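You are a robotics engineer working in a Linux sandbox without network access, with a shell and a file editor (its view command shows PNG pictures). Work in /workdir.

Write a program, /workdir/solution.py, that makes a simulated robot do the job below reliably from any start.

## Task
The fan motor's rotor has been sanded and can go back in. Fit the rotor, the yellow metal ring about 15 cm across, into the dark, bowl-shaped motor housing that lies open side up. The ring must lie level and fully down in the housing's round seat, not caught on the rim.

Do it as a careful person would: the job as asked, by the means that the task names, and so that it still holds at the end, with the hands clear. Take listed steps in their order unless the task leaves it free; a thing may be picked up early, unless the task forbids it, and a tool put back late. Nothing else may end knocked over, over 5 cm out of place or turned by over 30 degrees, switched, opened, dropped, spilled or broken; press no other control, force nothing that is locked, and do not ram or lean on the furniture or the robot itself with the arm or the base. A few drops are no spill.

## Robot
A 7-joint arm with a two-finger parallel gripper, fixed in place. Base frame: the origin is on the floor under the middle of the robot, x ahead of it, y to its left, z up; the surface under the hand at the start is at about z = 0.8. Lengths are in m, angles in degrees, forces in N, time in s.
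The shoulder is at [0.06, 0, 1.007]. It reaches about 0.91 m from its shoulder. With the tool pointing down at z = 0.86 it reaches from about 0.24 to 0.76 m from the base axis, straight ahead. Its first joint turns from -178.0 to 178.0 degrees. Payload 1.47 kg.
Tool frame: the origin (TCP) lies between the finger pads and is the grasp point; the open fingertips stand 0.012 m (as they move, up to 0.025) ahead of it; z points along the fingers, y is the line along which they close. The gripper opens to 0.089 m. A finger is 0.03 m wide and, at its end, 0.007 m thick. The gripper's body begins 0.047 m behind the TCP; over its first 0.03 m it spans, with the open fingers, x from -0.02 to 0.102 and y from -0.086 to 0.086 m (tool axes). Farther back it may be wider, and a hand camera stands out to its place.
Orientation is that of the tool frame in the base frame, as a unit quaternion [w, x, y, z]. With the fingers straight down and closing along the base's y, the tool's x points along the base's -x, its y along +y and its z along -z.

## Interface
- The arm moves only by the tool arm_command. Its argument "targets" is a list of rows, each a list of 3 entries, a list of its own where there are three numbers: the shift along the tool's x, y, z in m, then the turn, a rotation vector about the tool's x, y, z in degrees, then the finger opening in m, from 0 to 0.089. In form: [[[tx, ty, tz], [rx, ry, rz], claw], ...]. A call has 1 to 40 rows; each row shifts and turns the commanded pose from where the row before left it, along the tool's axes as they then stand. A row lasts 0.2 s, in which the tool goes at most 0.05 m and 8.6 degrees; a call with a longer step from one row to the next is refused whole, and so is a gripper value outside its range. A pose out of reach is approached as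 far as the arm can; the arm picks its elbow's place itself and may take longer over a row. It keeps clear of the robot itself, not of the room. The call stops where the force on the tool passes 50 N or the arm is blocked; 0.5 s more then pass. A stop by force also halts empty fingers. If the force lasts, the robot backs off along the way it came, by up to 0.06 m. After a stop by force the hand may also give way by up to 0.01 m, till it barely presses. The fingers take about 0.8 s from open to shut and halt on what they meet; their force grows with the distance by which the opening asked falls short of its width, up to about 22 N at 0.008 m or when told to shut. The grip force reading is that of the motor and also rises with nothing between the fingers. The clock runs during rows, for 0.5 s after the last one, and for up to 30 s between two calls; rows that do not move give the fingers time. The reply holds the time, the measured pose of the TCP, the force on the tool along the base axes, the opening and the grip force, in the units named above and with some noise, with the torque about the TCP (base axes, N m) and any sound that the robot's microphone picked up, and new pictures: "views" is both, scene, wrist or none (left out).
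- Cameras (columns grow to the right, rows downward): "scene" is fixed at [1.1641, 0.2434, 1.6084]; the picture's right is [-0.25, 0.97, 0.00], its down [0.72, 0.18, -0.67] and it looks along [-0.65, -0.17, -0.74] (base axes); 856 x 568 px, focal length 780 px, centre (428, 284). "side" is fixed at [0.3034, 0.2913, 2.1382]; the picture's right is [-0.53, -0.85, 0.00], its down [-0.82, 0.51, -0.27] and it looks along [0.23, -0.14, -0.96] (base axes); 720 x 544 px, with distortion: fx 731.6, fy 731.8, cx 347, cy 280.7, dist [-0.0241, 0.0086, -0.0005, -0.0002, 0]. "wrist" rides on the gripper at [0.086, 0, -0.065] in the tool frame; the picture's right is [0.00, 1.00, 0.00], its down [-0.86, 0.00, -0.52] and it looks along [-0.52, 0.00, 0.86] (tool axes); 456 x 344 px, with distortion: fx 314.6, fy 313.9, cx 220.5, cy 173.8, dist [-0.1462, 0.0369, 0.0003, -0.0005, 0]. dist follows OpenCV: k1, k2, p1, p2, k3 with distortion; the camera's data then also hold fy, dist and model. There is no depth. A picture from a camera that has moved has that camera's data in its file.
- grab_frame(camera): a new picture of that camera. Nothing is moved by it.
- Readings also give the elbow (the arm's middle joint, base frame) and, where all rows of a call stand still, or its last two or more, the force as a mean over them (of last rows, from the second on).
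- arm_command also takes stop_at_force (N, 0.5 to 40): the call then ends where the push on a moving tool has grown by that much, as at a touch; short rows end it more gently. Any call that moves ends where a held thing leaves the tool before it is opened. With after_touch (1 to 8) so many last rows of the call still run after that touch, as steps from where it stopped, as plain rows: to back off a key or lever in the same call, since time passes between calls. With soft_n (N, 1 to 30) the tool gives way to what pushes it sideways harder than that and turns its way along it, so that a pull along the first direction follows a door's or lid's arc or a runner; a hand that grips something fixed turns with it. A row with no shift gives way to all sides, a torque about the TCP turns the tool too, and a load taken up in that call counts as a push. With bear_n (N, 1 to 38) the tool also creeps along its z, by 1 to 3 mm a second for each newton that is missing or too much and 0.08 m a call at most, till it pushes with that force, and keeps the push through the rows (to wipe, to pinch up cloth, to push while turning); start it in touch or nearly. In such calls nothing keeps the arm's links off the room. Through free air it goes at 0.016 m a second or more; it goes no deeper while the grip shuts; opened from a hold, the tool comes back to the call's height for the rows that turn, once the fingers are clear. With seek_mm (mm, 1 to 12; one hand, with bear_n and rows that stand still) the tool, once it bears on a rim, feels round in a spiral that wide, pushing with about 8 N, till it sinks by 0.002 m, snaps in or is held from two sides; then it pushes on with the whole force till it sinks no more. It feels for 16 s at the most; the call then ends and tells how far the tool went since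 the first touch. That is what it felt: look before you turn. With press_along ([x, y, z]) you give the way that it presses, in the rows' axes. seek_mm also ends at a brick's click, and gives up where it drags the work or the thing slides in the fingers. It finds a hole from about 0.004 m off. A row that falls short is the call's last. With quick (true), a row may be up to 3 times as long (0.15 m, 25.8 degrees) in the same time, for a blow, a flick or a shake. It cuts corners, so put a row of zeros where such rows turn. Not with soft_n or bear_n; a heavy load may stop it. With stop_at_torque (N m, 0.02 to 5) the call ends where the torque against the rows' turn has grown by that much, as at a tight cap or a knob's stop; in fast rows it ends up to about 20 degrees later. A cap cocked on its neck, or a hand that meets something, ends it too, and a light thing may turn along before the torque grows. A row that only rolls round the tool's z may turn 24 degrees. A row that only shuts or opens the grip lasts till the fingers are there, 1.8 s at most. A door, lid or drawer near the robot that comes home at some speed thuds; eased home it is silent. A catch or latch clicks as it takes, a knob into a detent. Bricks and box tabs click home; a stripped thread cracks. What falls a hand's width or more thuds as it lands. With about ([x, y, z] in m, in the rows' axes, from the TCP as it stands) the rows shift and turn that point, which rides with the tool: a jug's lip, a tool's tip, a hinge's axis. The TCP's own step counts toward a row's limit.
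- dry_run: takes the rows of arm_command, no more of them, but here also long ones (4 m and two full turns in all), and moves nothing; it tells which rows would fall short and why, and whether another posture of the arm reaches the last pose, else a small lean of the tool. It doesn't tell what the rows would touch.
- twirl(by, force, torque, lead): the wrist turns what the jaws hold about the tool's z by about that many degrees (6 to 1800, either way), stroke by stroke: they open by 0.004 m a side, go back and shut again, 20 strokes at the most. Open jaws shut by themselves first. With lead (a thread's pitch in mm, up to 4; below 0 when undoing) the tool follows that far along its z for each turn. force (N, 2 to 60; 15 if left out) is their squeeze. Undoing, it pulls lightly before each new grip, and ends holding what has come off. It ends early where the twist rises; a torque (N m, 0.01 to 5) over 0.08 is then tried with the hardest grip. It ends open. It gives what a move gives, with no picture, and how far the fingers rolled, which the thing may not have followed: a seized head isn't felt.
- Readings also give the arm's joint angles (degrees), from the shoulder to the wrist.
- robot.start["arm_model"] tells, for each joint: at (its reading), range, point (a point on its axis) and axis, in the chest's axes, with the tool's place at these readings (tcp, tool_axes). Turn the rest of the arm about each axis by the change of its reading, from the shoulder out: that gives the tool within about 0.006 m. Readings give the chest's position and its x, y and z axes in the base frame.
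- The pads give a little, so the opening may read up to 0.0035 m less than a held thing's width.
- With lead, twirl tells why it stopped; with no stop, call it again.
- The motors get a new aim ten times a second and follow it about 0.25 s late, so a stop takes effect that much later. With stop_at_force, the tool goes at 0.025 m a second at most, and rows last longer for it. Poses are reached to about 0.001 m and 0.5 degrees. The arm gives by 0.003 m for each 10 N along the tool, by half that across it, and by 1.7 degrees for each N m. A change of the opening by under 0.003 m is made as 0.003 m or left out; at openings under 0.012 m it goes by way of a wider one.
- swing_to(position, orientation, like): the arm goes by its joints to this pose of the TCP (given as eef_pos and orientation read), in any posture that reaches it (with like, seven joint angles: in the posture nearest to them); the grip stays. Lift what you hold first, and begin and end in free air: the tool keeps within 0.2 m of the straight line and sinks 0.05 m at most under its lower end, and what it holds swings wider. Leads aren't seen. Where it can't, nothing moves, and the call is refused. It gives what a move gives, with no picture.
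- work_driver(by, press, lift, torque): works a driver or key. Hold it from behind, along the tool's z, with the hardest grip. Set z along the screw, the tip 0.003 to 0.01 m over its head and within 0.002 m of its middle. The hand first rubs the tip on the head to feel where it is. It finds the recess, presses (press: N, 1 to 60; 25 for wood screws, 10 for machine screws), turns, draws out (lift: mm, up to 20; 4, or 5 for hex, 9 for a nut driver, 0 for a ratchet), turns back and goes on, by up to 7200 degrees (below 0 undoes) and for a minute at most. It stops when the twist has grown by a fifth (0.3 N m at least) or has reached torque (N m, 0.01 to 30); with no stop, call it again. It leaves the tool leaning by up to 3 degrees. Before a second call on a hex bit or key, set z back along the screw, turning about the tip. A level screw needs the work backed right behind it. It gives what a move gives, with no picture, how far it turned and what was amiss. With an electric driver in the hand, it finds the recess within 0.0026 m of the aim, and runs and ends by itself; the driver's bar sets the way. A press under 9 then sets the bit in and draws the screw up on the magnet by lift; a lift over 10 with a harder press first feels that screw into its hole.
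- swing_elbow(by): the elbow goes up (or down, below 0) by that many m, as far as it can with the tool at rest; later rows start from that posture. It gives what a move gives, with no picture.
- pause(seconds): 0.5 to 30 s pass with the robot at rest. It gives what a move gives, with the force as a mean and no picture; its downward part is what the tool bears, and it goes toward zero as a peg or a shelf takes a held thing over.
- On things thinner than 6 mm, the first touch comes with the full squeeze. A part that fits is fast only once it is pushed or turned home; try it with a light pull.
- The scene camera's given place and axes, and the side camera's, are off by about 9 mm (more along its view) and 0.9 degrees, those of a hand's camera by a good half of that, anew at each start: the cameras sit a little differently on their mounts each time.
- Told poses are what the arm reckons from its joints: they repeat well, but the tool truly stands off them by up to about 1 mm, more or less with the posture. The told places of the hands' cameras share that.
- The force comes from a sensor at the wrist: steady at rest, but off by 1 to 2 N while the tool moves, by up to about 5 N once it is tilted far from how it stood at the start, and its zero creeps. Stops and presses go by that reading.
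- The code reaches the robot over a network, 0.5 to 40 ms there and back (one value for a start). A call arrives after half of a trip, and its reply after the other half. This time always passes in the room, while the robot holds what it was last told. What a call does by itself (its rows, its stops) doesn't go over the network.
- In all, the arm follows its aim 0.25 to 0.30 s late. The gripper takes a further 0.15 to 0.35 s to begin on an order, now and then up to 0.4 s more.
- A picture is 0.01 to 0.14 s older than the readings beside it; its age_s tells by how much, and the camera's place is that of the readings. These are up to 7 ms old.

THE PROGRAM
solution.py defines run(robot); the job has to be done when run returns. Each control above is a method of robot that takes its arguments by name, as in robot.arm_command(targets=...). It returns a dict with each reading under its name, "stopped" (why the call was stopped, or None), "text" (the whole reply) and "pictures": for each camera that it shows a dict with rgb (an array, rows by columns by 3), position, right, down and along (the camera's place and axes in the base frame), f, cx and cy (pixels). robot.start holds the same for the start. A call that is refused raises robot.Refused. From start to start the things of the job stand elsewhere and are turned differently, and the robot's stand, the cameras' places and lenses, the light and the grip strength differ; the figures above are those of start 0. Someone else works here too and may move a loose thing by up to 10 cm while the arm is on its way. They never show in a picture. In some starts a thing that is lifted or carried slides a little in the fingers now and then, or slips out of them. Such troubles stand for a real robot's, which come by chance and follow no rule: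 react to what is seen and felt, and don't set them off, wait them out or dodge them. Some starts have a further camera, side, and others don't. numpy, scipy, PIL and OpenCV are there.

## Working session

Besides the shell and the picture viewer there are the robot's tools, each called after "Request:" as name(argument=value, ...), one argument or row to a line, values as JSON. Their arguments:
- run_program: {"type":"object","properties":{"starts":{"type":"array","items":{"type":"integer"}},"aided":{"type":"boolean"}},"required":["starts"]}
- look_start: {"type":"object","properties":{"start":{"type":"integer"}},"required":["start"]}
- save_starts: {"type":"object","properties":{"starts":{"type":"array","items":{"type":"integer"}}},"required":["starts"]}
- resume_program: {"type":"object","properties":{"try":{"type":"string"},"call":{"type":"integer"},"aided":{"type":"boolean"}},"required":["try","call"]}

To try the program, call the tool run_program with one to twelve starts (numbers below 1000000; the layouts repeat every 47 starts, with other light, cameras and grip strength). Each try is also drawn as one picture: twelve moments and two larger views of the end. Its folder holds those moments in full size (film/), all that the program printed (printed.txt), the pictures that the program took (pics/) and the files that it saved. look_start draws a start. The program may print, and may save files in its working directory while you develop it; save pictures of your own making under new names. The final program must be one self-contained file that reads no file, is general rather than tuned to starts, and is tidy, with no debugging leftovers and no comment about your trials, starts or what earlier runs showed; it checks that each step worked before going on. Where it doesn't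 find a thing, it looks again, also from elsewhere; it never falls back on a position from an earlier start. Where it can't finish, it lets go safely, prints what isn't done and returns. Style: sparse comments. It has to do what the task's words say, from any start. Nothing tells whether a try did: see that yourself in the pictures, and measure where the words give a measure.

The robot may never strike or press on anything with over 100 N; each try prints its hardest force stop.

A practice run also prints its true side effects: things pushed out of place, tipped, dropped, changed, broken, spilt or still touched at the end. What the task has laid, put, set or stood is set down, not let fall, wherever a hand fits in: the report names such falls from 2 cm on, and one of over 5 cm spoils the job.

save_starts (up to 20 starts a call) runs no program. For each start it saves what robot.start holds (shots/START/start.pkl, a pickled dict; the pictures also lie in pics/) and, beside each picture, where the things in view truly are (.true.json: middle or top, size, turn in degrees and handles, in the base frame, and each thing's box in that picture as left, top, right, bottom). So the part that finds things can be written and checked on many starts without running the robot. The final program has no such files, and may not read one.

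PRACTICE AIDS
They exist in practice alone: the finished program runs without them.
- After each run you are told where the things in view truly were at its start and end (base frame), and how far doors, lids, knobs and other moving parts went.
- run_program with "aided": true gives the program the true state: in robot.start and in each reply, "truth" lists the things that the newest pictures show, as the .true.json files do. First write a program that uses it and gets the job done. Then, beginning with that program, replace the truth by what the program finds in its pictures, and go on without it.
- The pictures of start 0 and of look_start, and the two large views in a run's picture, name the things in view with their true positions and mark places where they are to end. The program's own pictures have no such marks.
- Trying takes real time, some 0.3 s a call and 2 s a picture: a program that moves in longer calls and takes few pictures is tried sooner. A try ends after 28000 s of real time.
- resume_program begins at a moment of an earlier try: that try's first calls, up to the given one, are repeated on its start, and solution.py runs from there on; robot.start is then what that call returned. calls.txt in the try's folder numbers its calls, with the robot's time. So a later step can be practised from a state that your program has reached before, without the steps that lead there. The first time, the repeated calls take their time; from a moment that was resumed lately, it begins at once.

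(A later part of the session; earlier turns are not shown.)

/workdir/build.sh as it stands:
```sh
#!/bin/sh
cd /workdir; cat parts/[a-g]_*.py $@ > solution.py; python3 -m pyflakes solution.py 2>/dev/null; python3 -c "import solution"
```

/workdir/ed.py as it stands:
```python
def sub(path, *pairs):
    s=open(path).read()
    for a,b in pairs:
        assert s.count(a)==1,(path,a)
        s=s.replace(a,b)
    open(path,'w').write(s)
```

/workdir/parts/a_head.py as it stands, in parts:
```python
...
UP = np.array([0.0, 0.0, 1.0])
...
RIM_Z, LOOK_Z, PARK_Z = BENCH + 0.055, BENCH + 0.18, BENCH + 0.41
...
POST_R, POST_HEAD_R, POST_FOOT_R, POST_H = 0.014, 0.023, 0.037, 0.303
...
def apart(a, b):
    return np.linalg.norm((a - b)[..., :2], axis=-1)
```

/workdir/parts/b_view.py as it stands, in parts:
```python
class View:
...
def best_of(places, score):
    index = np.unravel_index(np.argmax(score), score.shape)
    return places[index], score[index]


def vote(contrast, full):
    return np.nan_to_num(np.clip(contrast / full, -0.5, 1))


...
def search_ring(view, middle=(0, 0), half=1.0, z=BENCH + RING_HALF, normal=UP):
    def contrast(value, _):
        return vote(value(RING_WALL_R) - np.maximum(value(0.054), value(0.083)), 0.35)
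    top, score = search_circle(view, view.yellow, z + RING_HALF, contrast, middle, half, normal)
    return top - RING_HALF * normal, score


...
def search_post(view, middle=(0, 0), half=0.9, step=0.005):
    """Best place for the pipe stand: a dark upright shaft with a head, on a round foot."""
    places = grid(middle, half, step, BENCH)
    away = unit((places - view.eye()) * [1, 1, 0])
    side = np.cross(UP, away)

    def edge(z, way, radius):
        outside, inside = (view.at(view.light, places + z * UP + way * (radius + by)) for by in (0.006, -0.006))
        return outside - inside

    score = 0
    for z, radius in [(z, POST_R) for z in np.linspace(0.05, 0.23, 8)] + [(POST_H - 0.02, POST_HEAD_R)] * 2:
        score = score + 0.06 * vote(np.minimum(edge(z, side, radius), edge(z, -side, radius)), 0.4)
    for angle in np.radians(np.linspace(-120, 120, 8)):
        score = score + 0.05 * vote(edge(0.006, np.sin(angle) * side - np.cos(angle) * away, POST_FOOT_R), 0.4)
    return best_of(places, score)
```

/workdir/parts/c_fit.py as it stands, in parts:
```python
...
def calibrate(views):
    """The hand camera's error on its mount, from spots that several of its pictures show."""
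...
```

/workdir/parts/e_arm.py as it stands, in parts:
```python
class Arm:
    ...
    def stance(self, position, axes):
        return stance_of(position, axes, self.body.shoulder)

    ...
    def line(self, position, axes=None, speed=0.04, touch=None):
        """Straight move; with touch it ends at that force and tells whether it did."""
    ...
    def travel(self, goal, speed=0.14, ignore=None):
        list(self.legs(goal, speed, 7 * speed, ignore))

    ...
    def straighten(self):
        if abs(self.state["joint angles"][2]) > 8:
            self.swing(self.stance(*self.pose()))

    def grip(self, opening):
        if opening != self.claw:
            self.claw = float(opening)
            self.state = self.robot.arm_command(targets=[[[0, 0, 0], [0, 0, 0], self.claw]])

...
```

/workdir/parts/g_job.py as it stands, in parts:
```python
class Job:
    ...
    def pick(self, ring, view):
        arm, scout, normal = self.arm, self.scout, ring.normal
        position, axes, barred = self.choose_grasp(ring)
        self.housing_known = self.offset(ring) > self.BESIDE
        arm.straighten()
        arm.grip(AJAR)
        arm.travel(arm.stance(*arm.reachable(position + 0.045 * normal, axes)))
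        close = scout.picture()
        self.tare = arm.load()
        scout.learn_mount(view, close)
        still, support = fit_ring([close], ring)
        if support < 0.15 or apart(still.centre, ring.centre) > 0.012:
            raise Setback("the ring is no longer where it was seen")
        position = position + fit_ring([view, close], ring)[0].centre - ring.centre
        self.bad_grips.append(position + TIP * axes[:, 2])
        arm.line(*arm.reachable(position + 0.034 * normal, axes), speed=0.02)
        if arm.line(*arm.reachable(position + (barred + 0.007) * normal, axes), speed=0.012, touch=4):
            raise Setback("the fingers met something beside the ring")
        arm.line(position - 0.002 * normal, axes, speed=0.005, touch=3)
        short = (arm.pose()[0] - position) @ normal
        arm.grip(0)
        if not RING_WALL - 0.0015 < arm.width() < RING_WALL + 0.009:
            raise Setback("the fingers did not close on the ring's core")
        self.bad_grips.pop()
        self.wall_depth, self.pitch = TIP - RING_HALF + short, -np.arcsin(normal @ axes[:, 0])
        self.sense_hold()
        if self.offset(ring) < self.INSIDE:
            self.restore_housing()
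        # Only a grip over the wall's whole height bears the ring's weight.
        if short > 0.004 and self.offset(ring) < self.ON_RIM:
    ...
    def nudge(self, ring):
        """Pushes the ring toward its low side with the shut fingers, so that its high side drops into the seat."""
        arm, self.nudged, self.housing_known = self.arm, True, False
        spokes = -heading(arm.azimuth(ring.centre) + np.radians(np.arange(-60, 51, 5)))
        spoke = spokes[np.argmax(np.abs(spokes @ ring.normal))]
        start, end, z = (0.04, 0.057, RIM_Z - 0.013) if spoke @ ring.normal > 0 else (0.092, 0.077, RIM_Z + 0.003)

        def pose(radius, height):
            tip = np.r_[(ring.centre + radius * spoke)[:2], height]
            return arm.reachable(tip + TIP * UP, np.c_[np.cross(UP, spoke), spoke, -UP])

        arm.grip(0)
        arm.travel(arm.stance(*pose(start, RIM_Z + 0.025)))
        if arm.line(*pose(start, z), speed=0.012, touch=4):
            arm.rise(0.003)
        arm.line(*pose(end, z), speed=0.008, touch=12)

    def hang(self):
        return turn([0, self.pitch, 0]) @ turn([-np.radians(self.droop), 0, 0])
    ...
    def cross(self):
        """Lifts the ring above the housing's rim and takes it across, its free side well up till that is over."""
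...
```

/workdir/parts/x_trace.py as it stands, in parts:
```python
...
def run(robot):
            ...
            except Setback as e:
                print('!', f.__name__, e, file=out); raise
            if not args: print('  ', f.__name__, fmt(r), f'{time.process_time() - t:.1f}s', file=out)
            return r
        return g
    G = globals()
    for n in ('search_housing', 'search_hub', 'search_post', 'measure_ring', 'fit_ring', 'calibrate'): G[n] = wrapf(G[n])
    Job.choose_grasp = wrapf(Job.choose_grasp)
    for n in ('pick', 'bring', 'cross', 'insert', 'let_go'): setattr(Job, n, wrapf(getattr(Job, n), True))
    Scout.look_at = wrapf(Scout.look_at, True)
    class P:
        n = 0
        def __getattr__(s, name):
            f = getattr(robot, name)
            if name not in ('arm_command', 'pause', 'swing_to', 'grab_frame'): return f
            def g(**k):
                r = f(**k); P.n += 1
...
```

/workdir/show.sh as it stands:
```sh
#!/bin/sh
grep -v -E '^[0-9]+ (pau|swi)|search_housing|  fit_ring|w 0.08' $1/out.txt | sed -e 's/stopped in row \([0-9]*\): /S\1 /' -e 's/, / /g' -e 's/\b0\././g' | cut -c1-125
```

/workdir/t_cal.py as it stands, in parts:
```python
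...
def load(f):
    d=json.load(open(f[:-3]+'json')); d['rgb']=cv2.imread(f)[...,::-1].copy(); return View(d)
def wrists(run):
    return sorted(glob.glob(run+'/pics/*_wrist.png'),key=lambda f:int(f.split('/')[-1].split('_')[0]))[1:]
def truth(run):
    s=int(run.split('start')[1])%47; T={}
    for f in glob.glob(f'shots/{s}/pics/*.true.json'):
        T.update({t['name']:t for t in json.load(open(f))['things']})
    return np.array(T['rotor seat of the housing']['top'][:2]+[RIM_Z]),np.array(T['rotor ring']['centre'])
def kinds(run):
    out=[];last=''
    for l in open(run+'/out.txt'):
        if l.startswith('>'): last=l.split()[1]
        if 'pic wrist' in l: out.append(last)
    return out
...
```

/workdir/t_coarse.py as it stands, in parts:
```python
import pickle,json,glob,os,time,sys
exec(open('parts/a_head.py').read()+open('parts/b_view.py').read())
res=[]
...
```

```bash
cd /workdir && ./show.sh runs/019_start26 | grep -v look_at | tail -32; grep arm runs/019_start26/out.txt | sed -n '8,13p' | cut -c1-110
```

```text
   search_post ([ .275 -.566  .8  ] .780) .1s
   search_hub ([ .5826 -.5639  .855 ] .604) .2s
23 pic wrist ([.583 -.564 .845] 4)
   measure_ring (None .000) .4s
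26 pic wrist ([.583 -.564 .845] 4)
   measure_ring (None .000) .4s
29 pic wrist ([.583 -.564 .845] 4)
   measure_ring (None .000) .5s
30 pic scene ([.583 -.564 .845] 4)
32 pic wrist ([.583 -.564 .845] 4)
34 pic scene ([.583 -.564 .845] 4)
36 pic wrist ([.583 -.564 .845] 4)
38 pic scene ([.583 -.564 .845] 4)
40 pic wrist ([.583 -.564 .845] 4)
43 pic wrist ([.583 -.564 .845] 4) ([.582 -.564 .827] 0)
   measure_ring (Ring([ .5837 -.5642  .845 ] t4.4) 1.000) .2s
46 pic wrist ([.583 -.564 .845] 4) ([.582 -.564 .827] 0)
47 arm 412.6 [.4927 -.5878 1.0656] F [.1 .2 .1] T [-.03 .02 -.02] w .0 J3 44 
48 arm 414.9 [.5417 -.5567 .9046] F [.4 .3 .0] T [-.05 .05 -.01] w .0 J3 36 
49 arm 418.7 [.5425 -.5565 .8669] F [.1 .4 -.1] T [-.06 .02 .0] w .0 J3 34 
50 arm 421.5 [.5279 -.5555 .8682] F [3.9 -.3 1.2] T [-.05 -.05 -.02] w .0 J3 34 
> let_go ()
51 arm 423.0 [.5285 -.5554 .8693] F [2.3 .2 2.0] T [.02 -.01 -.02] w .0301 J3 34 
52 arm 424.6 [.5239 -.5546 .9072] F [.4 -.2 .0] T [.02 .05 -.01] w .0301 J3 34 
53 arm 425.8 [.5174 -.5465 .9478] F [.2 .4 -.1] T [-.07 .03 -.01] w .0301 J3 34 
54 arm 428.2 [.5376 -.5526 1.0189] F [.0 .0 -.1] T [-.01 -.01 -.01] w .0301 J3 32 
57 pic wrist ([.566 -.56 .84] 0) ([.567 -.561 .827] 0)
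   search_hub ([ .5681 -.5613  .855 ] .648) .3s
60 pic wrist ([.566 -.56 .84] 0) ([.567 -.561 .827] 0)
   measure_ring (Ring([ .5664 -.5604  .8399] t0.4) 1.000) .2s
63 pic wrist ([.566 -.56 .84] 0) ([.567 -.561 .827] 0)
The rotor lies level and fully down in the housing's seat.
21 arm 376.1 [-0.0135, -0.7691, 1.0228] F [0.1, 0.3, -0.1] T [-0.05, 0.0, -0.01] w 0.0889 J3 10 
24 arm 381.7 [0.0069, -0.7539, 1.012] F [0.0, 0.2, 0.0] T [-0.03, -0.01, 0.0] w 0.0889 J3 -2 
27 arm 387.8 [-0.0449, -0.7856, 1.0239] F [0.5, 0.1, 0.0] T [-0.01, 0.06, -0.04] w 0.0889 J3 16 
33 arm 395.3 [0.0507, -0.3991, 1.2095] F [0.1, 0.0, 0.1] T [0.01, 0.01, -0.01] w 0.0889 J3 18 
37 arm 400.2 [0.3103, -0.3123, 1.21] F [0.3, 0.1, -0.1] T [-0.03, 0.05, -0.01] w 0.0889 J3 34 
41 arm 406.2 [0.531, -0.5674, 1.016] F [0.3, 0.1, -0.3] T [-0.04, 0.04, -0.01] w 0.0889 J3 38 
```

```bash
cd /workdir && python3 - <<'E'
from ed import sub
sub('parts/g_job.py',("""        arm.grip(0)
        arm.travel(arm.stance(*pose(start""","""        arm.straighten()
        arm.grip(0)
        arm.travel(arm.stance(*pose(start"""),
("""        arm.line(*pose(end, z), speed=0.008, touch=12)
""","""        arm.line(*pose(end, z), speed=0.008, touch=12)
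        arm.line(*pose(start, RIM_Z + 0.025))
"""))
sub('parts/b_view.py',("for by in (0.006, -0.006))","for by in (slack, -slack))"),
("""    side = np.cross(UP, away)
""","""    side, slack = np.cross(UP, away), step + 0.0015
"""),
("""POST_FOOT_R), 0.4)
    return best_of(places, score)""","""POST_FOOT_R), 0.4)
    return best_of(places, cv2.GaussianBlur(score, (3, 3), 0.5))"""))
E
./build.sh; cat > t_post.py <<'E'
from t_cal import *
import re,pickle
def post(s):
    for f in glob.glob(f'shots/{s%47}/pics/*.true.json'):
        for t in json.load(open(f))['things']:
            if t['name']=='steel pipe stand': return np.array(t['centre'])
for run in sorted(glob.glob('runs/01[4-9]_*')):
    try: K=kinds(run)
    except FileNotFoundError: continue
    fs=wrists(run)
    if '019' in run: fs=sorted(glob.glob(run+'/pics/*_wrist.png'))
    if len(fs)<6: continue
    V=[load(f) for f in fs[:5]]; calibrate(V); P=post(int(run.split('start')[1]))
    p,s=search_post(V[4],P+[0.0113,0.0207,0],0.15,0.002); print(run[5:],(p-P)[:2]*1e3,round(s,2),end=' | ')
print()
E=[]
for s in range(50):
    v=load(f'shots/{s}/pics/000_scene.png'); p,sc=search_post(v); r,rs=search_ring(v); H,R=truth(f'start{s}')
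    E.append((apart(p,post(s))*1e3,sc*100,apart(r,R)*1e3,rs*100))
E=np.array(E).round().astype(int); print(E.T)
E
python3 t_post.py
```

```text
014_start0 [-2.7  0.7] 0.75 | 014_start15 [-2.7 -1.3] 0.63 | 014_start3 [-2.7  2.7] 0.79 | 014_start6 [-4.7  0.7] 0.7 | 015_start26 [-0.7  6.7] 0.67 | 015_start4 [-0.7  2.7] 0.74 | 015_start5 [1.3 4.7] 0.7 | 015_start7 [3.3 8.7] 0.68 | 015_start73 [-0.7  4.7] 0.73 | 016_start100 [-4.7  2.7] 0.8 | 016_start101 [1.3 4.7] 0.69 | 016_start102 [3.3 4.7] 0.82 | 016_start103 [-4.7  0.7] 0.79 | 016_start104 [1.3 2.7] 0.79 | Traceback (most recent call last):
  File "/workdir/t_post.py", line 14, in <module>
    p,s=search_post(V[4],P+[0.0113,0.0207,0],0.15,0.002); print(run[5:],(p-P)[:2]*1e3,round(s,2),end=' | ')
                         ~^~~~~~~~~~~~~~~~~~
TypeError: unsupported operand type(s) for +: 'NoneType' and 'list'
```

```bash
cd /workdir && python3 - <<'E'
from ed import sub
sub('t_post.py',("""def post(s):
""","""def post(s):
    R=truth(f'start{s}')[1]; return np.r_[R[:2]+([-.211,.074] if R[0]>.5 else [.074,.211]),0]
"""))
sub('parts/b_view.py',("np.linspace(-120, 120, 8)","np.linspace(-135, 135, 8)"),("edge(0.006, np.sin","edge(0.006 - 0.004 * np.cos(angle), np.sin"))
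sub('parts/b_view.py',("""        score = score + 0.05 * vote(edge(0.006 - 0.004 * np.cos(angle), np.sin(angle) * side - np.cos(angle) * away, POST_FOOT_R), 0.4)
""","""        way = np.sin(angle) * side - np.cos(angle) * away
        score = score + 0.05 * vote(edge(0.006 - 0.004 * np.cos(angle), way, POST_FOOT_R), 0.4)
"""))
E
./build.sh; python3 t_post.py
```

```text
014_start0 [-0.7  0.7] 0.77 | 014_start15 [-2.7 -1.3] 0.67 | 014_start3 [-2.7  0.7] 0.81 | 014_start6 [-2.7 -1.3] 0.73 | 015_start26 [-0.7 -1.3] 0.73 | 015_start4 [-0.7  0.7] 0.76 | 015_start5 [-0.7  2.7] 0.74 | 015_start7 [-0.7  0.7] 0.71 | 015_start73 [-0.7  4.7] 0.79 | 016_start100 [-2.7  2.7] 0.79 | 016_start101 [-0.7  2.7] 0.7 | 016_start102 [1.3 2.7] 0.83 | 016_start103 [-2.7  0.7] 0.8 | 016_start104 [1.3 2.7] 0.81 | 016_start105 [-0.7  0.7] 0.79 | 016_start167 [-0.7  0.7] 0.74 | 016_start214 [1.3 2.7] 0.65 | 017_start26 [ 1.3 -1.3] 0.72 | 017_start4 [-0.7  0.7] 0.75 | 019_start26 [ 1.3 -1.3] 0.72 | 
[[ 13   6  11   6  21  19  15  17  30  16   6   9   5  21  26  21  22  17  15   4  29  16  19  30  16  20  17  30  15  11  36  15  40  25  17   1  26   5  20  10  25  25  16  55  19  10  12  12  10  15]
 [ 95  69  76  93  93  87  70  96  80  79  57  58  63  91  63  80  76  70  55  75  75  74  80  92  77  78  80  69  76  60  73  75  64  52  62  69  76  71  75  69  83  76  72  84  67  70  80  82  72  83]
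 [ 12   5  13   1  20  23  18  18  25  19   6  12   3  18  40  25  10  19  18  11  27  21  17  31   5  22   9  30   4  16  34  12  38  22  16   4  33  12  20  11  19  24  16  47  22  10   9  13   9  18]
 [100  99 100 100 100 100 100 100 100 100  99  99 100  99  94 100 100 100 100 100 100 100 100 100 100 100  99 100  71 100 100 100 100 100 100 100 100 100 100 100 100 100 100  76  99 100 100 100 100 100]]
```

```bash
cd /workdir && ./build.sh parts/x_trace.py && cat > sum.sh <<'E'
#!/bin/sh
for d in runs/$1_*; do echo "${d#runs/}: $(cat $d/out.txt $d/printed.txt 2>/dev/null | grep -E '^(Setback|On the way|In looking|Not done|The rotor|> nudge)' | sed -e 's/Setback: //; s/the ring //; s/ the fingers//; s/The rotor lies.*/OK/' | cut -c1-60 | uniq -c | tr -s ' \n' ' ')"; done
E
chmod +x sum.sh; sed -i "s/for n in ('pick', 'bring', 'cross', 'insert', 'let_go')/for n in ('pick', 'bring', 'cross', 'insert', 'let_go', 'nudge')/" parts/x_trace.py; ./build.sh parts/x_trace.py
```

```text
(no output)
```

Request:
run_program(
  starts=[106,107,108,109,110,111,112,113,261,308],
)

```text
start 106: the program ran to its end; ended at 239 s after 137 calls; force stops 0; side effects: none; picture: runs/020_start106/film.png
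truly, at the start (base frame, m): rotor ring middle [0.787, -0.049, 0.815], turned 90.0 degrees; rotor seat of the housing top [0.576, 0.338, 0.828], turned 90.0 degrees; steel pipe stand middle [0.576, 0.025, 0.953], turned 90.0 degrees; dark motor housing middle [0.576, 0.338, 0.827], turned 90.0 degrees; old ball bearing middle [0.576, 0.338, 0.816], turned 90.0 degrees; red nozzle cap middle [0.726, 0.285, 0.939], turned 90.0 degrees; black taped joint middle [0.665, 0.097, 0.809], turned 75.0 degrees; red combination pliers middle [0.693, 0.117, 0.81], turned -58.0 degrees; white wire curl middle [0.681, 0.104, 0.804], turned 90.0 degrees; jaw of the red combination pliers middle [0.699, 0.134, 0.81], turned to -0.0 degrees (shut 0.0, open 32.0)
truly, at the end (base frame, m): rotor ring middle [0.575, 0.337, 0.84], turned 83.0 degrees; rotor seat of the housing top [0.576, 0.338, 0.828], turned 90.0 degrees; red nozzle cap middle [0.726, 0.285, 0.939], turned 90.0 degrees; dark motor housing middle [0.576, 0.338, 0.827], turned 90.0 degrees; tan oil bottle middle [0.726, 0.285, 0.859], turned 90.0 degrees; steel pipe stand middle [0.575, 0.025, 0.953], turned 90.0 degrees; old ball bearing middle [0.576, 0.338, 0.816], turned 90.0 degrees; red combination pliers middle [0.693, 0.117, 0.81], turned -58.0 degrees; jaw of the red combination pliers middle [0.699, 0.134, 0.81], turned to 0.0 degrees (shut 0.0, open 32.0); black taped joint middle [0.665, 0.097, 0.809], turned 75.0 degrees; white wire curl middle [0.681, 0.104, 0.804], turned 90.0 degrees; blue bottle cap middle [0.886, 0.385, 1.052], turned 90.0 degrees; black stator lead middle [0.845, 0.265, 0.856]; torn cardboard scrap middle [0.748, 0.094, 0.805], turned 90.0 degrees; dark grey water bottle middle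 [0.886, 0.385, 0.929], turned 90.0 degrees; wound stator middle [0.873, 0.283, 0.872], turned 76.0 degrees
truly, parts that move: jaw of the red combination pliers turns from 0 (shut) to 32 (open) degrees: -0 at the start, -0 to -0 on the way, 0 at the end; jaw of the old red pliers turns from 0 (shut) to 32 (open) degrees: 0 at the start, 0 to 0 on the way, 0 at the end

start 107: the program ran to its end; ended at 650 s after 420 calls; force stops 0; side effects: none; picture: runs/020_start107/film.png
truly, at the start (base frame, m): rotor ring middle [0.051, -0.787, 0.815], turned 0.0 degrees; rotor seat of the housing top [0.438, -0.576, 0.828], turned 0.0 degrees; steel pipe stand middle [0.125, -0.576, 0.953], turned 0.0 degrees; old dusting brush middle [-0.105, -0.58, 0.806], turned -38.0 degrees; knotted cable stub middle [-0.165, -0.568, 0.804], turned 0.0 degrees; yellow wire offcut middle [-0.162, -0.59, 0.801], turned 0.0 degrees; tangled white offcut middle [-0.146, -0.605, 0.801], turned 0.0 degrees; capacitor lead middle [-0.168, -0.61, 0.806]; capacitor lead middle [-0.165, -0.617, 0.805]; old silver capacitor middle [-0.211, -0.619, 0.813], turned -69.0 degrees; thin green wire middle [-0.304, -0.599, 0.801]; torn foil wrapper middle [-0.092, -0.716, 0.813], its own corners [[-0.104, -0.757, 0.82], [-0.053, -0.733, 0.806], [-0.08, -0.676, 0.804], [-0.131, -0.7, 0.816]], 100% lying open; bent green wire middle [-0.326, -0.616, 0.801]; slotted blade screw middle [-0.234, -0.695, 0.817], turned 0.0 degrees
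truly, at the end (base frame, m): rotor ring middle [0.423, -0.56, 0.84], turned 9.0 degrees; rotor seat of the housing top [0.423, -0.561, 0.828], turned 0.0 degrees; red nozzle cap middle [0.385, -0.726, 0.939], turned 0.0 degrees; steel pipe stand middle [0.125, -0.576, 0.953], turned 0.0 degrees; dark motor housing middle [0.423, -0.561, 0.827], turned 0.0 degrees; old ball bearing middle [0.423, -0.561, 0.816], turned 0.0 degrees; tan oil bottle middle [0.385, -0.726, 0.859], turned 0.0 degrees; red combination pliers middle [0.216, -0.693, 0.81], turned -148.0 degrees; jaw of the red combination pliers middle [0.234, -0.699, 0.81], turned to 0.0 degrees (shut 0.0, open 32.0); black taped joint middle [0.197, -0.665, 0.809], turned -15.0 degrees; white wire curl middle [0.204, -0.681, 0.804], turned 0.0 degrees; torn cardboard scrap middle [0.194, -0.748, 0.805], turned 0.0 degrees; black stator lead middle [0.365, -0.845, 0.856]; blue bottle cap middle [0.485, -0.887, 1.052], turned 0.0 degrees; wound stator middle [0.383, -0.873, 0.872], turned -14.0 degrees; red stator lead middle [0.352, -0.891, 0.863]
truly, parts that move: jaw of the red combination pliers turns from 0 (shut) to 32 (open) degrees: -0 at the start, -0 to -0 on the way, 0 at the end; jaw of the old red pliers turns from 0 (shut) to 32 (open) degrees: 0 at the start, 0 to 0 on the way, 0 at the end

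start 108: the program ran to its end; ended at 118 s after 65 calls; force stops 0; side effects: none; picture: runs/020_start108/film.png
truly, at the start (base frame, m): rotor ring middle [0.001, -0.787, 0.815], turned 0.0 degrees; rotor seat of the housing top [0.388, -0.576, 0.828], turned 0.0 degrees; steel pipe stand middle [0.075, -0.576, 0.953], turned 0.0 degrees; black taped joint middle [0.147, -0.665, 0.809], turned -15.0 degrees; old dusting brush middle [-0.155, -0.58, 0.806], turned -38.0 degrees; white wire curl middle [0.154, -0.681, 0.804], turned 0.0 degrees; red combination pliers middle [0.166, -0.693, 0.81], turned -148.0 degrees; bare copper offcut middle [0.126, -0.708, 0.804], turned 0.0 degrees; jaw of the red combination pliers middle [0.184, -0.699, 0.81], turned to -0.0 degrees (shut 0.0, open 32.0); knotted cable stub middle [-0.215, -0.568, 0.804], turned 0.0 degrees; tangled white offcut middle [-0.196, -0.605, 0.801], turned 0.0 degrees; torn cardboard scrap middle [0.144, -0.748, 0.805], turned 0.0 degrees; yellow wire offcut middle [-0.212, -0.59, 0.801], turned 0.0 degrees; red nozzle cap middle [0.335, -0.726, 0.939], turned 0.0 degrees; capacitor lead middle [-0.218, -0.61, 0.806]; brown wire offcut middle [0.096, -0.774, 0.804], turned 0.0 degrees
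truly, at the end (base frame, m): rotor ring middle [0.389, -0.577, 0.84], turned 9.0 degrees; rotor seat of the housing top [0.388, -0.577, 0.828], turned 0.0 degrees; red nozzle cap middle [0.335, -0.726, 0.939], turned 0.0 degrees; dark motor housing middle [0.388, -0.577, 0.827], turned 0.0 degrees; tan oil bottle middle [0.335, -0.726, 0.859], turned 0.0 degrees; old ball bearing middle [0.388, -0.577, 0.816], turned 0.0 degrees; steel pipe stand middle [0.075, -0.576, 0.953], turned 0.0 degrees; red combination pliers middle [0.166, -0.693, 0.81], turned -148.0 degrees; jaw of the red combination pliers middle [0.184, -0.699, 0.81], turned to 0.0 degrees (shut 0.0, open 32.0); black taped joint middle [0.147, -0.665, 0.809], turned -15.0 degrees; white wire curl middle [0.154, -0.681, 0.804], turned 0.0 degrees; blue bottle cap middle [0.435, -0.887, 1.052], turned 0.0 degrees; black stator lead middle [0.315, -0.845, 0.856]; torn cardboard scrap middle [0.144, -0.748, 0.805], turned 0.0 degrees; dark grey water bottle middle [0.435, -0.887, 0.929], turned 0.0 degrees; wound stator middle [0.333, -0.873, 0.872], turned -14.0 degrees
truly, parts that move: jaw of the red combination pliers turns from 0 (shut) to 32 (open) degrees: -0 at the start, -0 to -0 on the way, 0 at the end; jaw of the old red pliers turns from 0 (shut) to 32 (open) degrees: 0 at the start, 0 to 0 on the way, -0 at the end

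start 109: the program ran to its end; ended at 142 s after 80 calls; force stops 0; side effects: none; picture: runs/020_start109/film.png
truly, at the start (base frame, m): rotor ring middle [0.787, -0.049, 0.815], turned 90.0 degrees; rotor seat of the housing top [0.576, 0.338, 0.828], turned 90.0 degrees; steel pipe stand middle [0.576, 0.025, 0.953], turned 90.0 degrees; dark motor housing middle [0.576, 0.338, 0.827], turned 90.0 degrees; old ball bearing middle [0.576, 0.338, 0.816], turned 90.0 degrees
truly, at the end (base frame, m): rotor ring middle [0.577, 0.339, 0.84], turned 99.0 degrees; rotor seat of the housing top [0.577, 0.338, 0.828], turned 90.0 degrees; red nozzle cap middle [0.726, 0.285, 0.939], turned 90.0 degrees; dark motor housing middle [0.577, 0.338, 0.827], turned 90.0 degrees; tan oil bottle middle [0.726, 0.285, 0.859], turned 90.0 degrees; old ball bearing middle [0.577, 0.338, 0.816], turned 90.0 degrees; steel pipe stand middle [0.576, 0.025, 0.953], turned 90.0 degrees; red combination pliers middle [0.693, 0.117, 0.81], turned -58.0 degrees; jaw of the red combination pliers middle [0.699, 0.134, 0.81], turned to 0.0 degrees (shut 0.0, open 32.0); black taped joint middle [0.665, 0.097, 0.809], turned 75.0 degrees; white wire curl middle [0.681, 0.104, 0.804], turned 90.0 degrees; blue bottle cap middle [0.886, 0.385, 1.052], turned 90.0 degrees; black stator lead middle [0.845, 0.265, 0.856]; torn cardboard scrap middle [0.748, 0.094, 0.805], turned 90.0 degrees; dark grey water bottle middle [0.886, 0.385, 0.929], turned 90.0 degrees; wound stator middle [0.873, 0.283, 0.872], turned 76.0 degrees
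truly, parts that move: jaw of the red combination pliers turns from 0 (shut) to 32 (open) degrees: -0 at the start, -0 to -0 on the way, 0 at the end; jaw of the old red pliers turns from 0 (shut) to 32 (open) degrees: 0 at the start, 0 to 0 on the way, 0 at the end

start 110: the program ran to its end; ended at 1271 s after 767 calls; force stops 0; side effects: none; picture: runs/020_start110/film.png
truly, at the start (base frame, m): rotor ring middle [0.051, -0.787, 0.815], turned 0.0 degrees; rotor seat of the housing top [0.438, -0.576, 0.828], turned 0.0 degrees; dark motor housing middle [0.438, -0.576, 0.827], turned 0.0 degrees; old ball bearing middle [0.438, -0.576, 0.816], turned 0.0 degrees
truly, at the end (base frame, m): rotor ring middle [0.414, -0.54, 0.84], turned 1.0 degrees; rotor seat of the housing top [0.413, -0.54, 0.828], turned 0.0 degrees; red nozzle cap middle [0.385, -0.726, 0.939], turned 0.0 degrees; steel pipe stand middle [0.125, -0.575, 0.953], turned 0.0 degrees; dark motor housing middle [0.413, -0.54, 0.827], turned 0.0 degrees; old ball bearing middle [0.413, -0.54, 0.816], turned 0.0 degrees; tan oil bottle middle [0.385, -0.726, 0.859], turned 0.0 degrees; red combination pliers middle [0.216, -0.693, 0.81], turned -148.0 degrees; black taped joint middle [0.197, -0.665, 0.809], turned -15.0 degrees; jaw of the red combination pliers middle [0.234, -0.699, 0.81], turned to 0.0 degrees (shut 0.0, open 32.0); white wire curl middle [0.204, -0.68, 0.804], turned 0.0 degrees; torn cardboard scrap middle [0.194, -0.748, 0.805], turned 0.0 degrees; black stator lead middle [0.365, -0.845, 0.856]; blue bottle cap middle [0.485, -0.887, 1.052], turned 0.0 degrees; brown wire offcut middle [0.146, -0.774, 0.804], turned 0.0 degrees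; wound stator middle [0.383, -0.873, 0.872], turned -15.0 degrees
truly, parts that move: jaw of the red combination pliers turns from 0 (shut) to 32 (open) degrees: -0 at the start, -0 to -0 on the way, 0 at the end; jaw of the old red pliers turns from 0 (shut) to 32 (open) degrees: 0 at the start, 0 to 0 on the way, 0 at the end

start 111: the program ran to its end; ended at 120 s after 65 calls; force stops 0; side effects: none; picture: runs/020_start111/film.png
truly, at the start (base frame, m): rotor ring middle [0.001, -0.787, 0.815], turned 0.0 degrees; rotor seat of the housing top [0.388, -0.576, 0.828], turned 0.0 degrees; dark motor housing middle [0.388, -0.576, 0.827], turned 0.0 degrees; old ball bearing middle [0.388, -0.576, 0.816], turned 0.0 degrees; blue rag middle [0.76, -0.341, 0.801], its own corners [[0.666, -0.459, 0.801], [0.872, -0.436, 0.801], [0.845, -0.228, 0.801], [0.645, -0.253, 0.802]], 96% lying open; red nozzle cap middle [0.335, -0.726, 0.939], turned 0.0 degrees
truly, at the end (base frame, m): rotor ring middle [0.388, -0.578, 0.84], turned 6.0 degrees; rotor seat of the housing top [0.388, -0.577, 0.828], turned 0.0 degrees; red nozzle cap middle [0.335, -0.726, 0.939], turned 0.0 degrees; dark motor housing middle [0.388, -0.577, 0.827], turned 0.0 degrees; tan oil bottle middle [0.335, -0.726, 0.859], turned 0.0 degrees; old ball bearing middle [0.388, -0.577, 0.816], turned 0.0 degrees; steel pipe stand middle [0.075, -0.576, 0.953], turned 0.0 degrees; red combination pliers middle [0.166, -0.693, 0.81], turned -148.0 degrees; jaw of the red combination pliers middle [0.184, -0.699, 0.81], turned to 0.0 degrees (shut 0.0, open 32.0); black taped joint middle [0.147, -0.665, 0.809], turned -15.0 degrees; white wire curl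 middle [0.154, -0.681, 0.804], turned 0.0 degrees; blue bottle cap middle [0.435, -0.887, 1.052], turned 0.0 degrees; black stator lead middle [0.315, -0.845, 0.856]; torn cardboard scrap middle [0.144, -0.748, 0.805], turned 0.0 degrees; dark grey water bottle middle [0.435, -0.887, 0.929], turned 0.0 degrees; wound stator middle [0.333, -0.873, 0.872], turned -14.0 degrees
truly, parts that move: jaw of the red combination pliers turns from 0 (shut) to 32 (open) degrees: -0 at the start, -0 to -0 on the way, 0 at the end; jaw of the old red pliers turns from 0 (shut) to 32 (open) degrees: 0 at the start, 0 to 0 on the way, 0 at the end

start 112: the program ran to its end; ended at 1160 s after 697 calls; force stops 0; side effects: none; picture: runs/020_start112/film.png
truly, at the start (base frame, m): rotor ring middle [0.787, -0.049, 0.815], turned 90.0 degrees; rotor seat of the housing top [0.576, 0.338, 0.828], turned 90.0 degrees; steel pipe stand middle [0.576, 0.025, 0.953], turned 90.0 degrees; old dusting brush middle [0.58, -0.205, 0.806], turned 52.0 degrees; black taped joint middle [0.665, 0.097, 0.809], turned 75.0 degrees; white wire curl middle [0.681, 0.104, 0.804], turned 90.0 degrees; red combination pliers middle [0.693, 0.116, 0.81], turned -58.0 degrees; knotted cable stub middle [0.568, -0.265, 0.804], turned 90.0 degrees; tangled white offcut middle [0.605, -0.246, 0.801], turned 90.0 degrees; jaw of the red combination pliers middle [0.699, 0.134, 0.81], turned to -0.0 degrees (shut 0.0, open 32.0); yellow wire offcut middle [0.59, -0.262, 0.801], turned 90.0 degrees
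truly, at the end (base frame, m): rotor ring middle [0.788, 0.007, 0.815], turned 105.0 degrees; rotor seat of the housing top [0.576, 0.338, 0.828], turned 90.0 degrees; brown wire offcut middle [0.763, 0.036, 0.804], turned -134.0 degrees; dark grease crumb middle [0.691, -0.134, 0.805], turned 120.0 degrees; steel pipe stand middle [0.576, 0.025, 0.953], turned 90.0 degrees; jaw of the old red pliers middle [0.845, -0.139, 0.81], turned to 0.0 degrees (shut 0.0, open 32.0); torn foil wrapper middle [0.716, -0.192, 0.813], its own corners [[0.757, -0.204, 0.82], [0.733, -0.153, 0.806], [0.676, -0.18, 0.804], [0.7, -0.231, 0.816]], 100% lying open; green flat screwdriver middle [0.777, -0.181, 0.81], turned -93.0 degrees; torn cardboard scrap middle [0.748, 0.094, 0.805], turned 90.0 degrees; slotted blade screw middle [0.756, -0.208, 0.817], turned 90.0 degrees; old red pliers middle [0.838, -0.161, 0.81], turned -177.0 degrees; slotted blade screw middle [0.789, -0.206, 0.817], turned 90.0 degrees; black taped joint middle [0.663, 0.096, 0.809], turned 77.0 degrees; white wire curl middle [0.674, 0.103, 0.804], turned 90.0 degrees; pink sandpaper middle [0.863, 0.092, 0.806], its own corners [[0.868, 0.044, 0.804], [0.898, 0.106, 0.812], [0.867, 0.14, 0.814], [0.82, 0.075, 0.804]], 100% lying open; red combination pliers middle [0.676, 0.132, 0.81], turned -67.0 degrees
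truly, parts that move: jaw of the red combination pliers turns from 0 (shut) to 32 (open) degrees: -0 at the start, -0 to 0.9 on the way, 0.9 at the end; jaw of the old red pliers turns from 0 (shut) to 32 (open) degrees: 0 at the start, 0 to 0 on the way, 0 at the end

start 113: the program ran to its end; ended at 261 s after 152 calls; force stops 0; side effects: none; picture: runs/020_start113/film.png
truly, at the start (base frame, m): rotor ring middle [0.051, -0.787, 0.815], turned 0.0 degrees; rotor seat of the housing top [0.438, -0.576, 0.828], turned 0.0 degrees; steel pipe stand middle [0.125, -0.576, 0.953], turned 0.0 degrees
truly, at the end (base frame, m): rotor ring middle [0.443, -0.573, 0.84], turned 42.0 degrees; rotor seat of the housing top [0.442, -0.574, 0.828], turned 2.0 degrees; red nozzle cap middle [0.385, -0.726, 0.939], turned 0.0 degrees; dark motor housing middle [0.442, -0.574, 0.827], turned 2.0 degrees; tan oil bottle middle [0.385, -0.726, 0.859], turned 0.0 degrees; old ball bearing middle [0.442, -0.574, 0.816], turned 2.0 degrees; steel pipe stand middle [0.125, -0.576, 0.953], turned 0.0 degrees; red combination pliers middle [0.216, -0.693, 0.81], turned -148.0 degrees; jaw of the red combination pliers middle [0.234, -0.699, 0.81], turned to 0.0 degrees (shut 0.0, open 32.0); black taped joint middle [0.197, -0.665, 0.809], turned -15.0 degrees; white wire curl middle [0.204, -0.681, 0.804], turned 0.0 degrees; blue bottle cap middle [0.485, -0.887, 1.052], turned 0.0 degrees; black stator lead middle [0.365, -0.845, 0.856]; torn cardboard scrap middle [0.194, -0.748, 0.805], turned 0.0 degrees; dark grey water bottle middle [0.485, -0.887, 0.929], turned 0.0 degrees; wound stator middle [0.383, -0.873, 0.872], turned -14.0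 degrees
truly, parts that move: jaw of the red combination pliers turns from 0 (shut) to 32 (open) degrees: -0 at the start, -0 to -0 on the way, 0 at the end; jaw of the old red pliers turns from 0 (shut) to 32 (open) degrees: 0 at the start, 0 to 0 on the way, 0 at the end

start 261: the program ran to its end; ended at 1388 s after 925 calls; force stops 0; side effects: none; picture: runs/020_start261/film.png
truly, at the start (base frame, m): rotor ring middle [0.201, -0.787, 0.815], turned 0.0 degrees; rotor seat of the housing top [0.588, -0.576, 0.828], turned 0.0 degrees; steel pipe stand middle [0.275, -0.576, 0.953], turned 0.0 degrees; old dusting brush middle [0.045, -0.58, 0.806], turned -38.0 degrees; knotted cable stub middle [-0.015, -0.568, 0.804], turned 0.0 degrees; tangled white offcut middle [0.004, -0.605, 0.801], turned 0.0 degrees; capacitor lead middle [-0.018, -0.61, 0.806]; capacitor lead middle [-0.015, -0.617, 0.805]; old silver capacitor middle [-0.061, -0.619, 0.813], turned -69.0 degrees; torn foil wrapper middle [0.058, -0.716, 0.813], its own corners [[0.046, -0.757, 0.82], [0.097, -0.733, 0.806], [0.07, -0.676, 0.804], [0.019, -0.7, 0.816]], 100% lying open; black taped joint middle [0.347, -0.665, 0.809], turned -15.0 degrees; thin green wire middle [-0.154, -0.599, 0.801]
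truly, at the end (base frame, m): rotor ring middle [0.577, -0.568, 0.846], turned -26.0 degrees; rotor seat of the housing top [0.581, -0.572, 0.828], turned -17.0 degrees; dark motor housing middle [0.581, -0.572, 0.827], turned -17.0 degrees; old ball bearing middle [0.581, -0.572, 0.816], turned -17.0 degrees; red nozzle cap middle [0.535, -0.726, 0.939], turned 0.0 degrees; tan oil bottle middle [0.535, -0.726, 0.859], turned 0.0 degrees; steel pipe stand middle [0.275, -0.576, 0.953], turned 0.0 degrees; red combination pliers middle [0.366, -0.693, 0.81], turned -148.0 degrees; black taped joint middle [0.347, -0.665, 0.809], turned -15.0 degrees; jaw of the red combination pliers middle [0.384, -0.699, 0.81], turned to -0.0 degrees (shut 0.0, open 32.0); torn cardboard scrap middle [0.344, -0.748, 0.805], turned 0.0 degrees; black stator lead middle [0.515, -0.845, 0.856]; small brass nut middle [0.608, -0.826, 0.802], turned 10.0 degrees; white terminal link middle [0.626, -0.831, 0.801], turned -25.0 degrees; wound stator middle [0.533, -0.873, 0.872], turned -14.0 degrees; brown wire offcut middle [0.296, -0.774, 0.804], turned 0.0 degrees
truly, parts that move: jaw of the red combination pliers turns from 0 (shut) to 32 (open) degrees: -0 at the start, -0 to -0 on the way, -0 at the end; jaw of the old red pliers turns from 0 (shut) to 32 (open) degrees: 0 at the start, 0 to 0 on the way, 0 at the end

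start 308: the program ran to its end; ended at 725 s after 467 calls; force stops 0; side effects: housing was pushed out of place; picture: runs/020_start308/film.png
truly, at the start (base frame, m): rotor ring middle [0.201, -0.787, 0.815], turned 0.0 degrees; rotor seat of the housing top [0.588, -0.576, 0.828], turned 0.0 degrees; knotted cable stub middle [-0.015, -0.568, 0.804], turned 0.0 degrees; old dusting brush middle [0.045, -0.58, 0.806], turned -38.0 degrees; steel pipe stand middle [0.275, -0.576, 0.953], turned 0.0 degrees; yellow wire offcut middle [-0.012, -0.59, 0.801], turned 0.0 degrees; tangled white offcut middle [0.004, -0.605, 0.801], turned 0.0 degrees; capacitor lead middle [-0.018, -0.61, 0.806]; capacitor lead middle [-0.015, -0.617, 0.805]; old silver capacitor middle [-0.061, -0.619, 0.813], turned -69.0 degrees; thin green wire middle [-0.154, -0.599, 0.801]; slotted blade screw middle [-0.084, -0.695, 0.817], turned 0.0 degrees; torn foil wrapper middle [0.058, -0.716, 0.813], its own corners [[0.046, -0.757, 0.82], [0.097, -0.733, 0.806], [0.07, -0.676, 0.804], [0.019, -0.7, 0.816]], 100% lying open; small hub screw middle [-0.037, -0.756, 0.863], turned 0.0 degrees; slotted blade screw middle [-0.111, -0.713, 0.817], turned 0.0 degrees; slotted blade screw middle [0.041, -0.755, 0.817], turned 0.0 degrees
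truly, at the end (base frame, m): rotor ring middle [0.55, -0.536, 0.841], turned 32.0 degrees; rotor seat of the housing top [0.548, -0.535, 0.829], turned 0.0 degrees; red nozzle cap middle [0.535, -0.726, 0.939], turned 0.0 degrees; steel pipe stand middle [0.275, -0.575, 0.953], turned 0.0 degrees; dark motor housing middle [0.548, -0.535, 0.828], turned 0.0 degrees; old ball bearing middle [0.548, -0.535, 0.817], turned 0.0 degrees; tan oil bottle middle [0.535, -0.726, 0.859], turned 0.0 degrees; red combination pliers middle [0.366, -0.693, 0.81], turned -148.0 degrees; black taped joint middle [0.347, -0.665, 0.809], turned -15.0 degrees; jaw of the red combination pliers middle [0.384, -0.699, 0.81], turned to 0.0 degrees (shut 0.0, open 32.0); white wire curl middle [0.354, -0.681, 0.804], turned 0.0 degrees; torn cardboard scrap middle [0.344, -0.748, 0.805], turned 0.0 degrees; black stator lead middle [0.515, -0.845, 0.856]; blue bottle cap middle [0.635, -0.887, 1.052], turned 0.0 degrees; brown wire offcut middle [0.296, -0.774, 0.804], turned 0.0 degrees; wound stator middle [0.533, -0.873, 0.872], turned -15.0 degrees
truly, parts that move: jaw of the red combination pliers turns from 0 (shut) to 32 (open) degrees: -0 at the start, -0 to -0 on the way, 0 at the end; jaw of the old red pliers turns from 0 (shut) to 32 (open) degrees: 0 at the start, 0 to 0 on the way, 0 at the end
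```

```bash
cd /workdir && ./sum.sh 020
```

```text
020_start106:  1 slipped out of. 1 is no longer where it was seen. 1 slipped out of. 1 slid in. 1 OK 
020_start107:  3 slid in. 1 > nudge (Ring([ 0.4362 -0.5759 0.8467] t8.1)) 1 is caught in the housing and has to be propped up. 1 > nudge (Ring([ 0.4223 -0.5673 0.847 ] t9.3)) 1 is caught in the housing and has to be propped up. 1 > nudge (Ring([ 0.4132 -0.5578 0.8471] t9.4)) 1 is caught in the housing and has to be propped up. 1 > nudge (Ring([ 0.4198 -0.5615 0.8474] t9.4)) 1 is caught in the housing and has to be propped up. 1 > nudge (Ring([ 0.4172 -0.5634 0.847 ] t9.3)) 1 is caught in the housing and has to be propped up. 1 > nudge (Ring([ 0.4218 -0.5606 0.8476] t9.7)) 1 is caught in the housing and has to be propped up. 1 slid in. 1 OK 
020_start108:  1 OK 
020_start109:  1 slipped out of. 1 OK 
020_start110:  4 slid in. 2 slipped out of. 13 slid in. 2 slipped out of. 1 slid in. 2 slipped out of. 1 slid in. 1 slipped out of. 2 slid in. 1 slipped out of. 6 slid in. 1 OK 
020_start111:  1 OK 
020_start112:  1 slipped out of. 1 slid in. 1 slipped out of. 12 slid in. 1 slipped out of. 5 slid in. 1 slipped out of. 18 slid in. 1 Not done: the rotor was not seen lying in the housing's seat 
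020_start113:  1 slipped out of. 1 > nudge (Ring([ 0.4396 -0.579 0.8469] t5.3)) 1 is caught in the housing and has to be propped up. 1 OK 
020_start261:  1 > nudge (Ring([ 0.5818 -0.5753 0.8458] t8.8)) 1 is caught in the housing and has to be propped up. 1 > nudge (Ring([ 0.5656 -0.567 0.8457] t9.4)) 1 is caught in the housing and has to be propped up. 1 slid in. 1 > nudge (Ring([ 0.5776 -0.5682 0.8453] t8.2)) 1 is caught in the housing and has to be propped up. 1 slid in. 1 > nudge (Ring([ 0.5748 -0.5679 0.8453] t8.3)) 2 is caught in the housing and has to be propped up. 1 slid in. 1 > nudge (Ring([ 0.5753 -0.5702 0.8455] t9.0)) 1 is caught in the housing and has to be propped up. 1 slid in. 1 > nudge (Ring([ 0.574 -0.5738 0.8449] t8.3)) 1 is caught in the housing and has to be propped up. 1 slid in. 1 > nudge (Ring([ 0.5694 -0.5696 0.845 ] t8.3)) 1 is caught in the housing and has to be propped up. 1 slid in. 1 > nudge (Ring([ 0.5768 -0.5717 0.8463] t8.9)) 1 is caught in the housing and has to be propped up. 1 slid in. 1 > nudge (Ring([ 0.5713 -0.5704 0.8459] t8.8)) 1 is caught in the housing and has to be propped up. 1 slid in. 1 > nudge (Ring([ 0.5708 -0.5704 0.8463] t7.5)) 1 is caught in the housing and has to be propped up. 1 slid in. 1 Not done: the rotor was not seen lying in the housing's seat 
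020_start308:  1 slipped out of. 1 slid in. 1 slipped out of. 2 slid in. 1 > nudge (Ring([ 0.5833 -0.573 0.8467] t9.2)) 1 is caught in the housing and has to be propped up. 1 slid in. 1 > nudge (Ring([ 0.5787 -0.5644 0.8468] t8.3)) 1 is caught in the housing and has to be propped up. 1 slid in. 1 > nudge (Ring([ 0.5827 -0.5642 0.8467] t5.8)) 1 is caught in the housing and has to be propped up. 1 > nudge (Ring([ 0.5694 -0.5525 0.847 ] t8.8)) 1 is caught in the housing and has to be propped up. 1 slid in. 1 OK 
```

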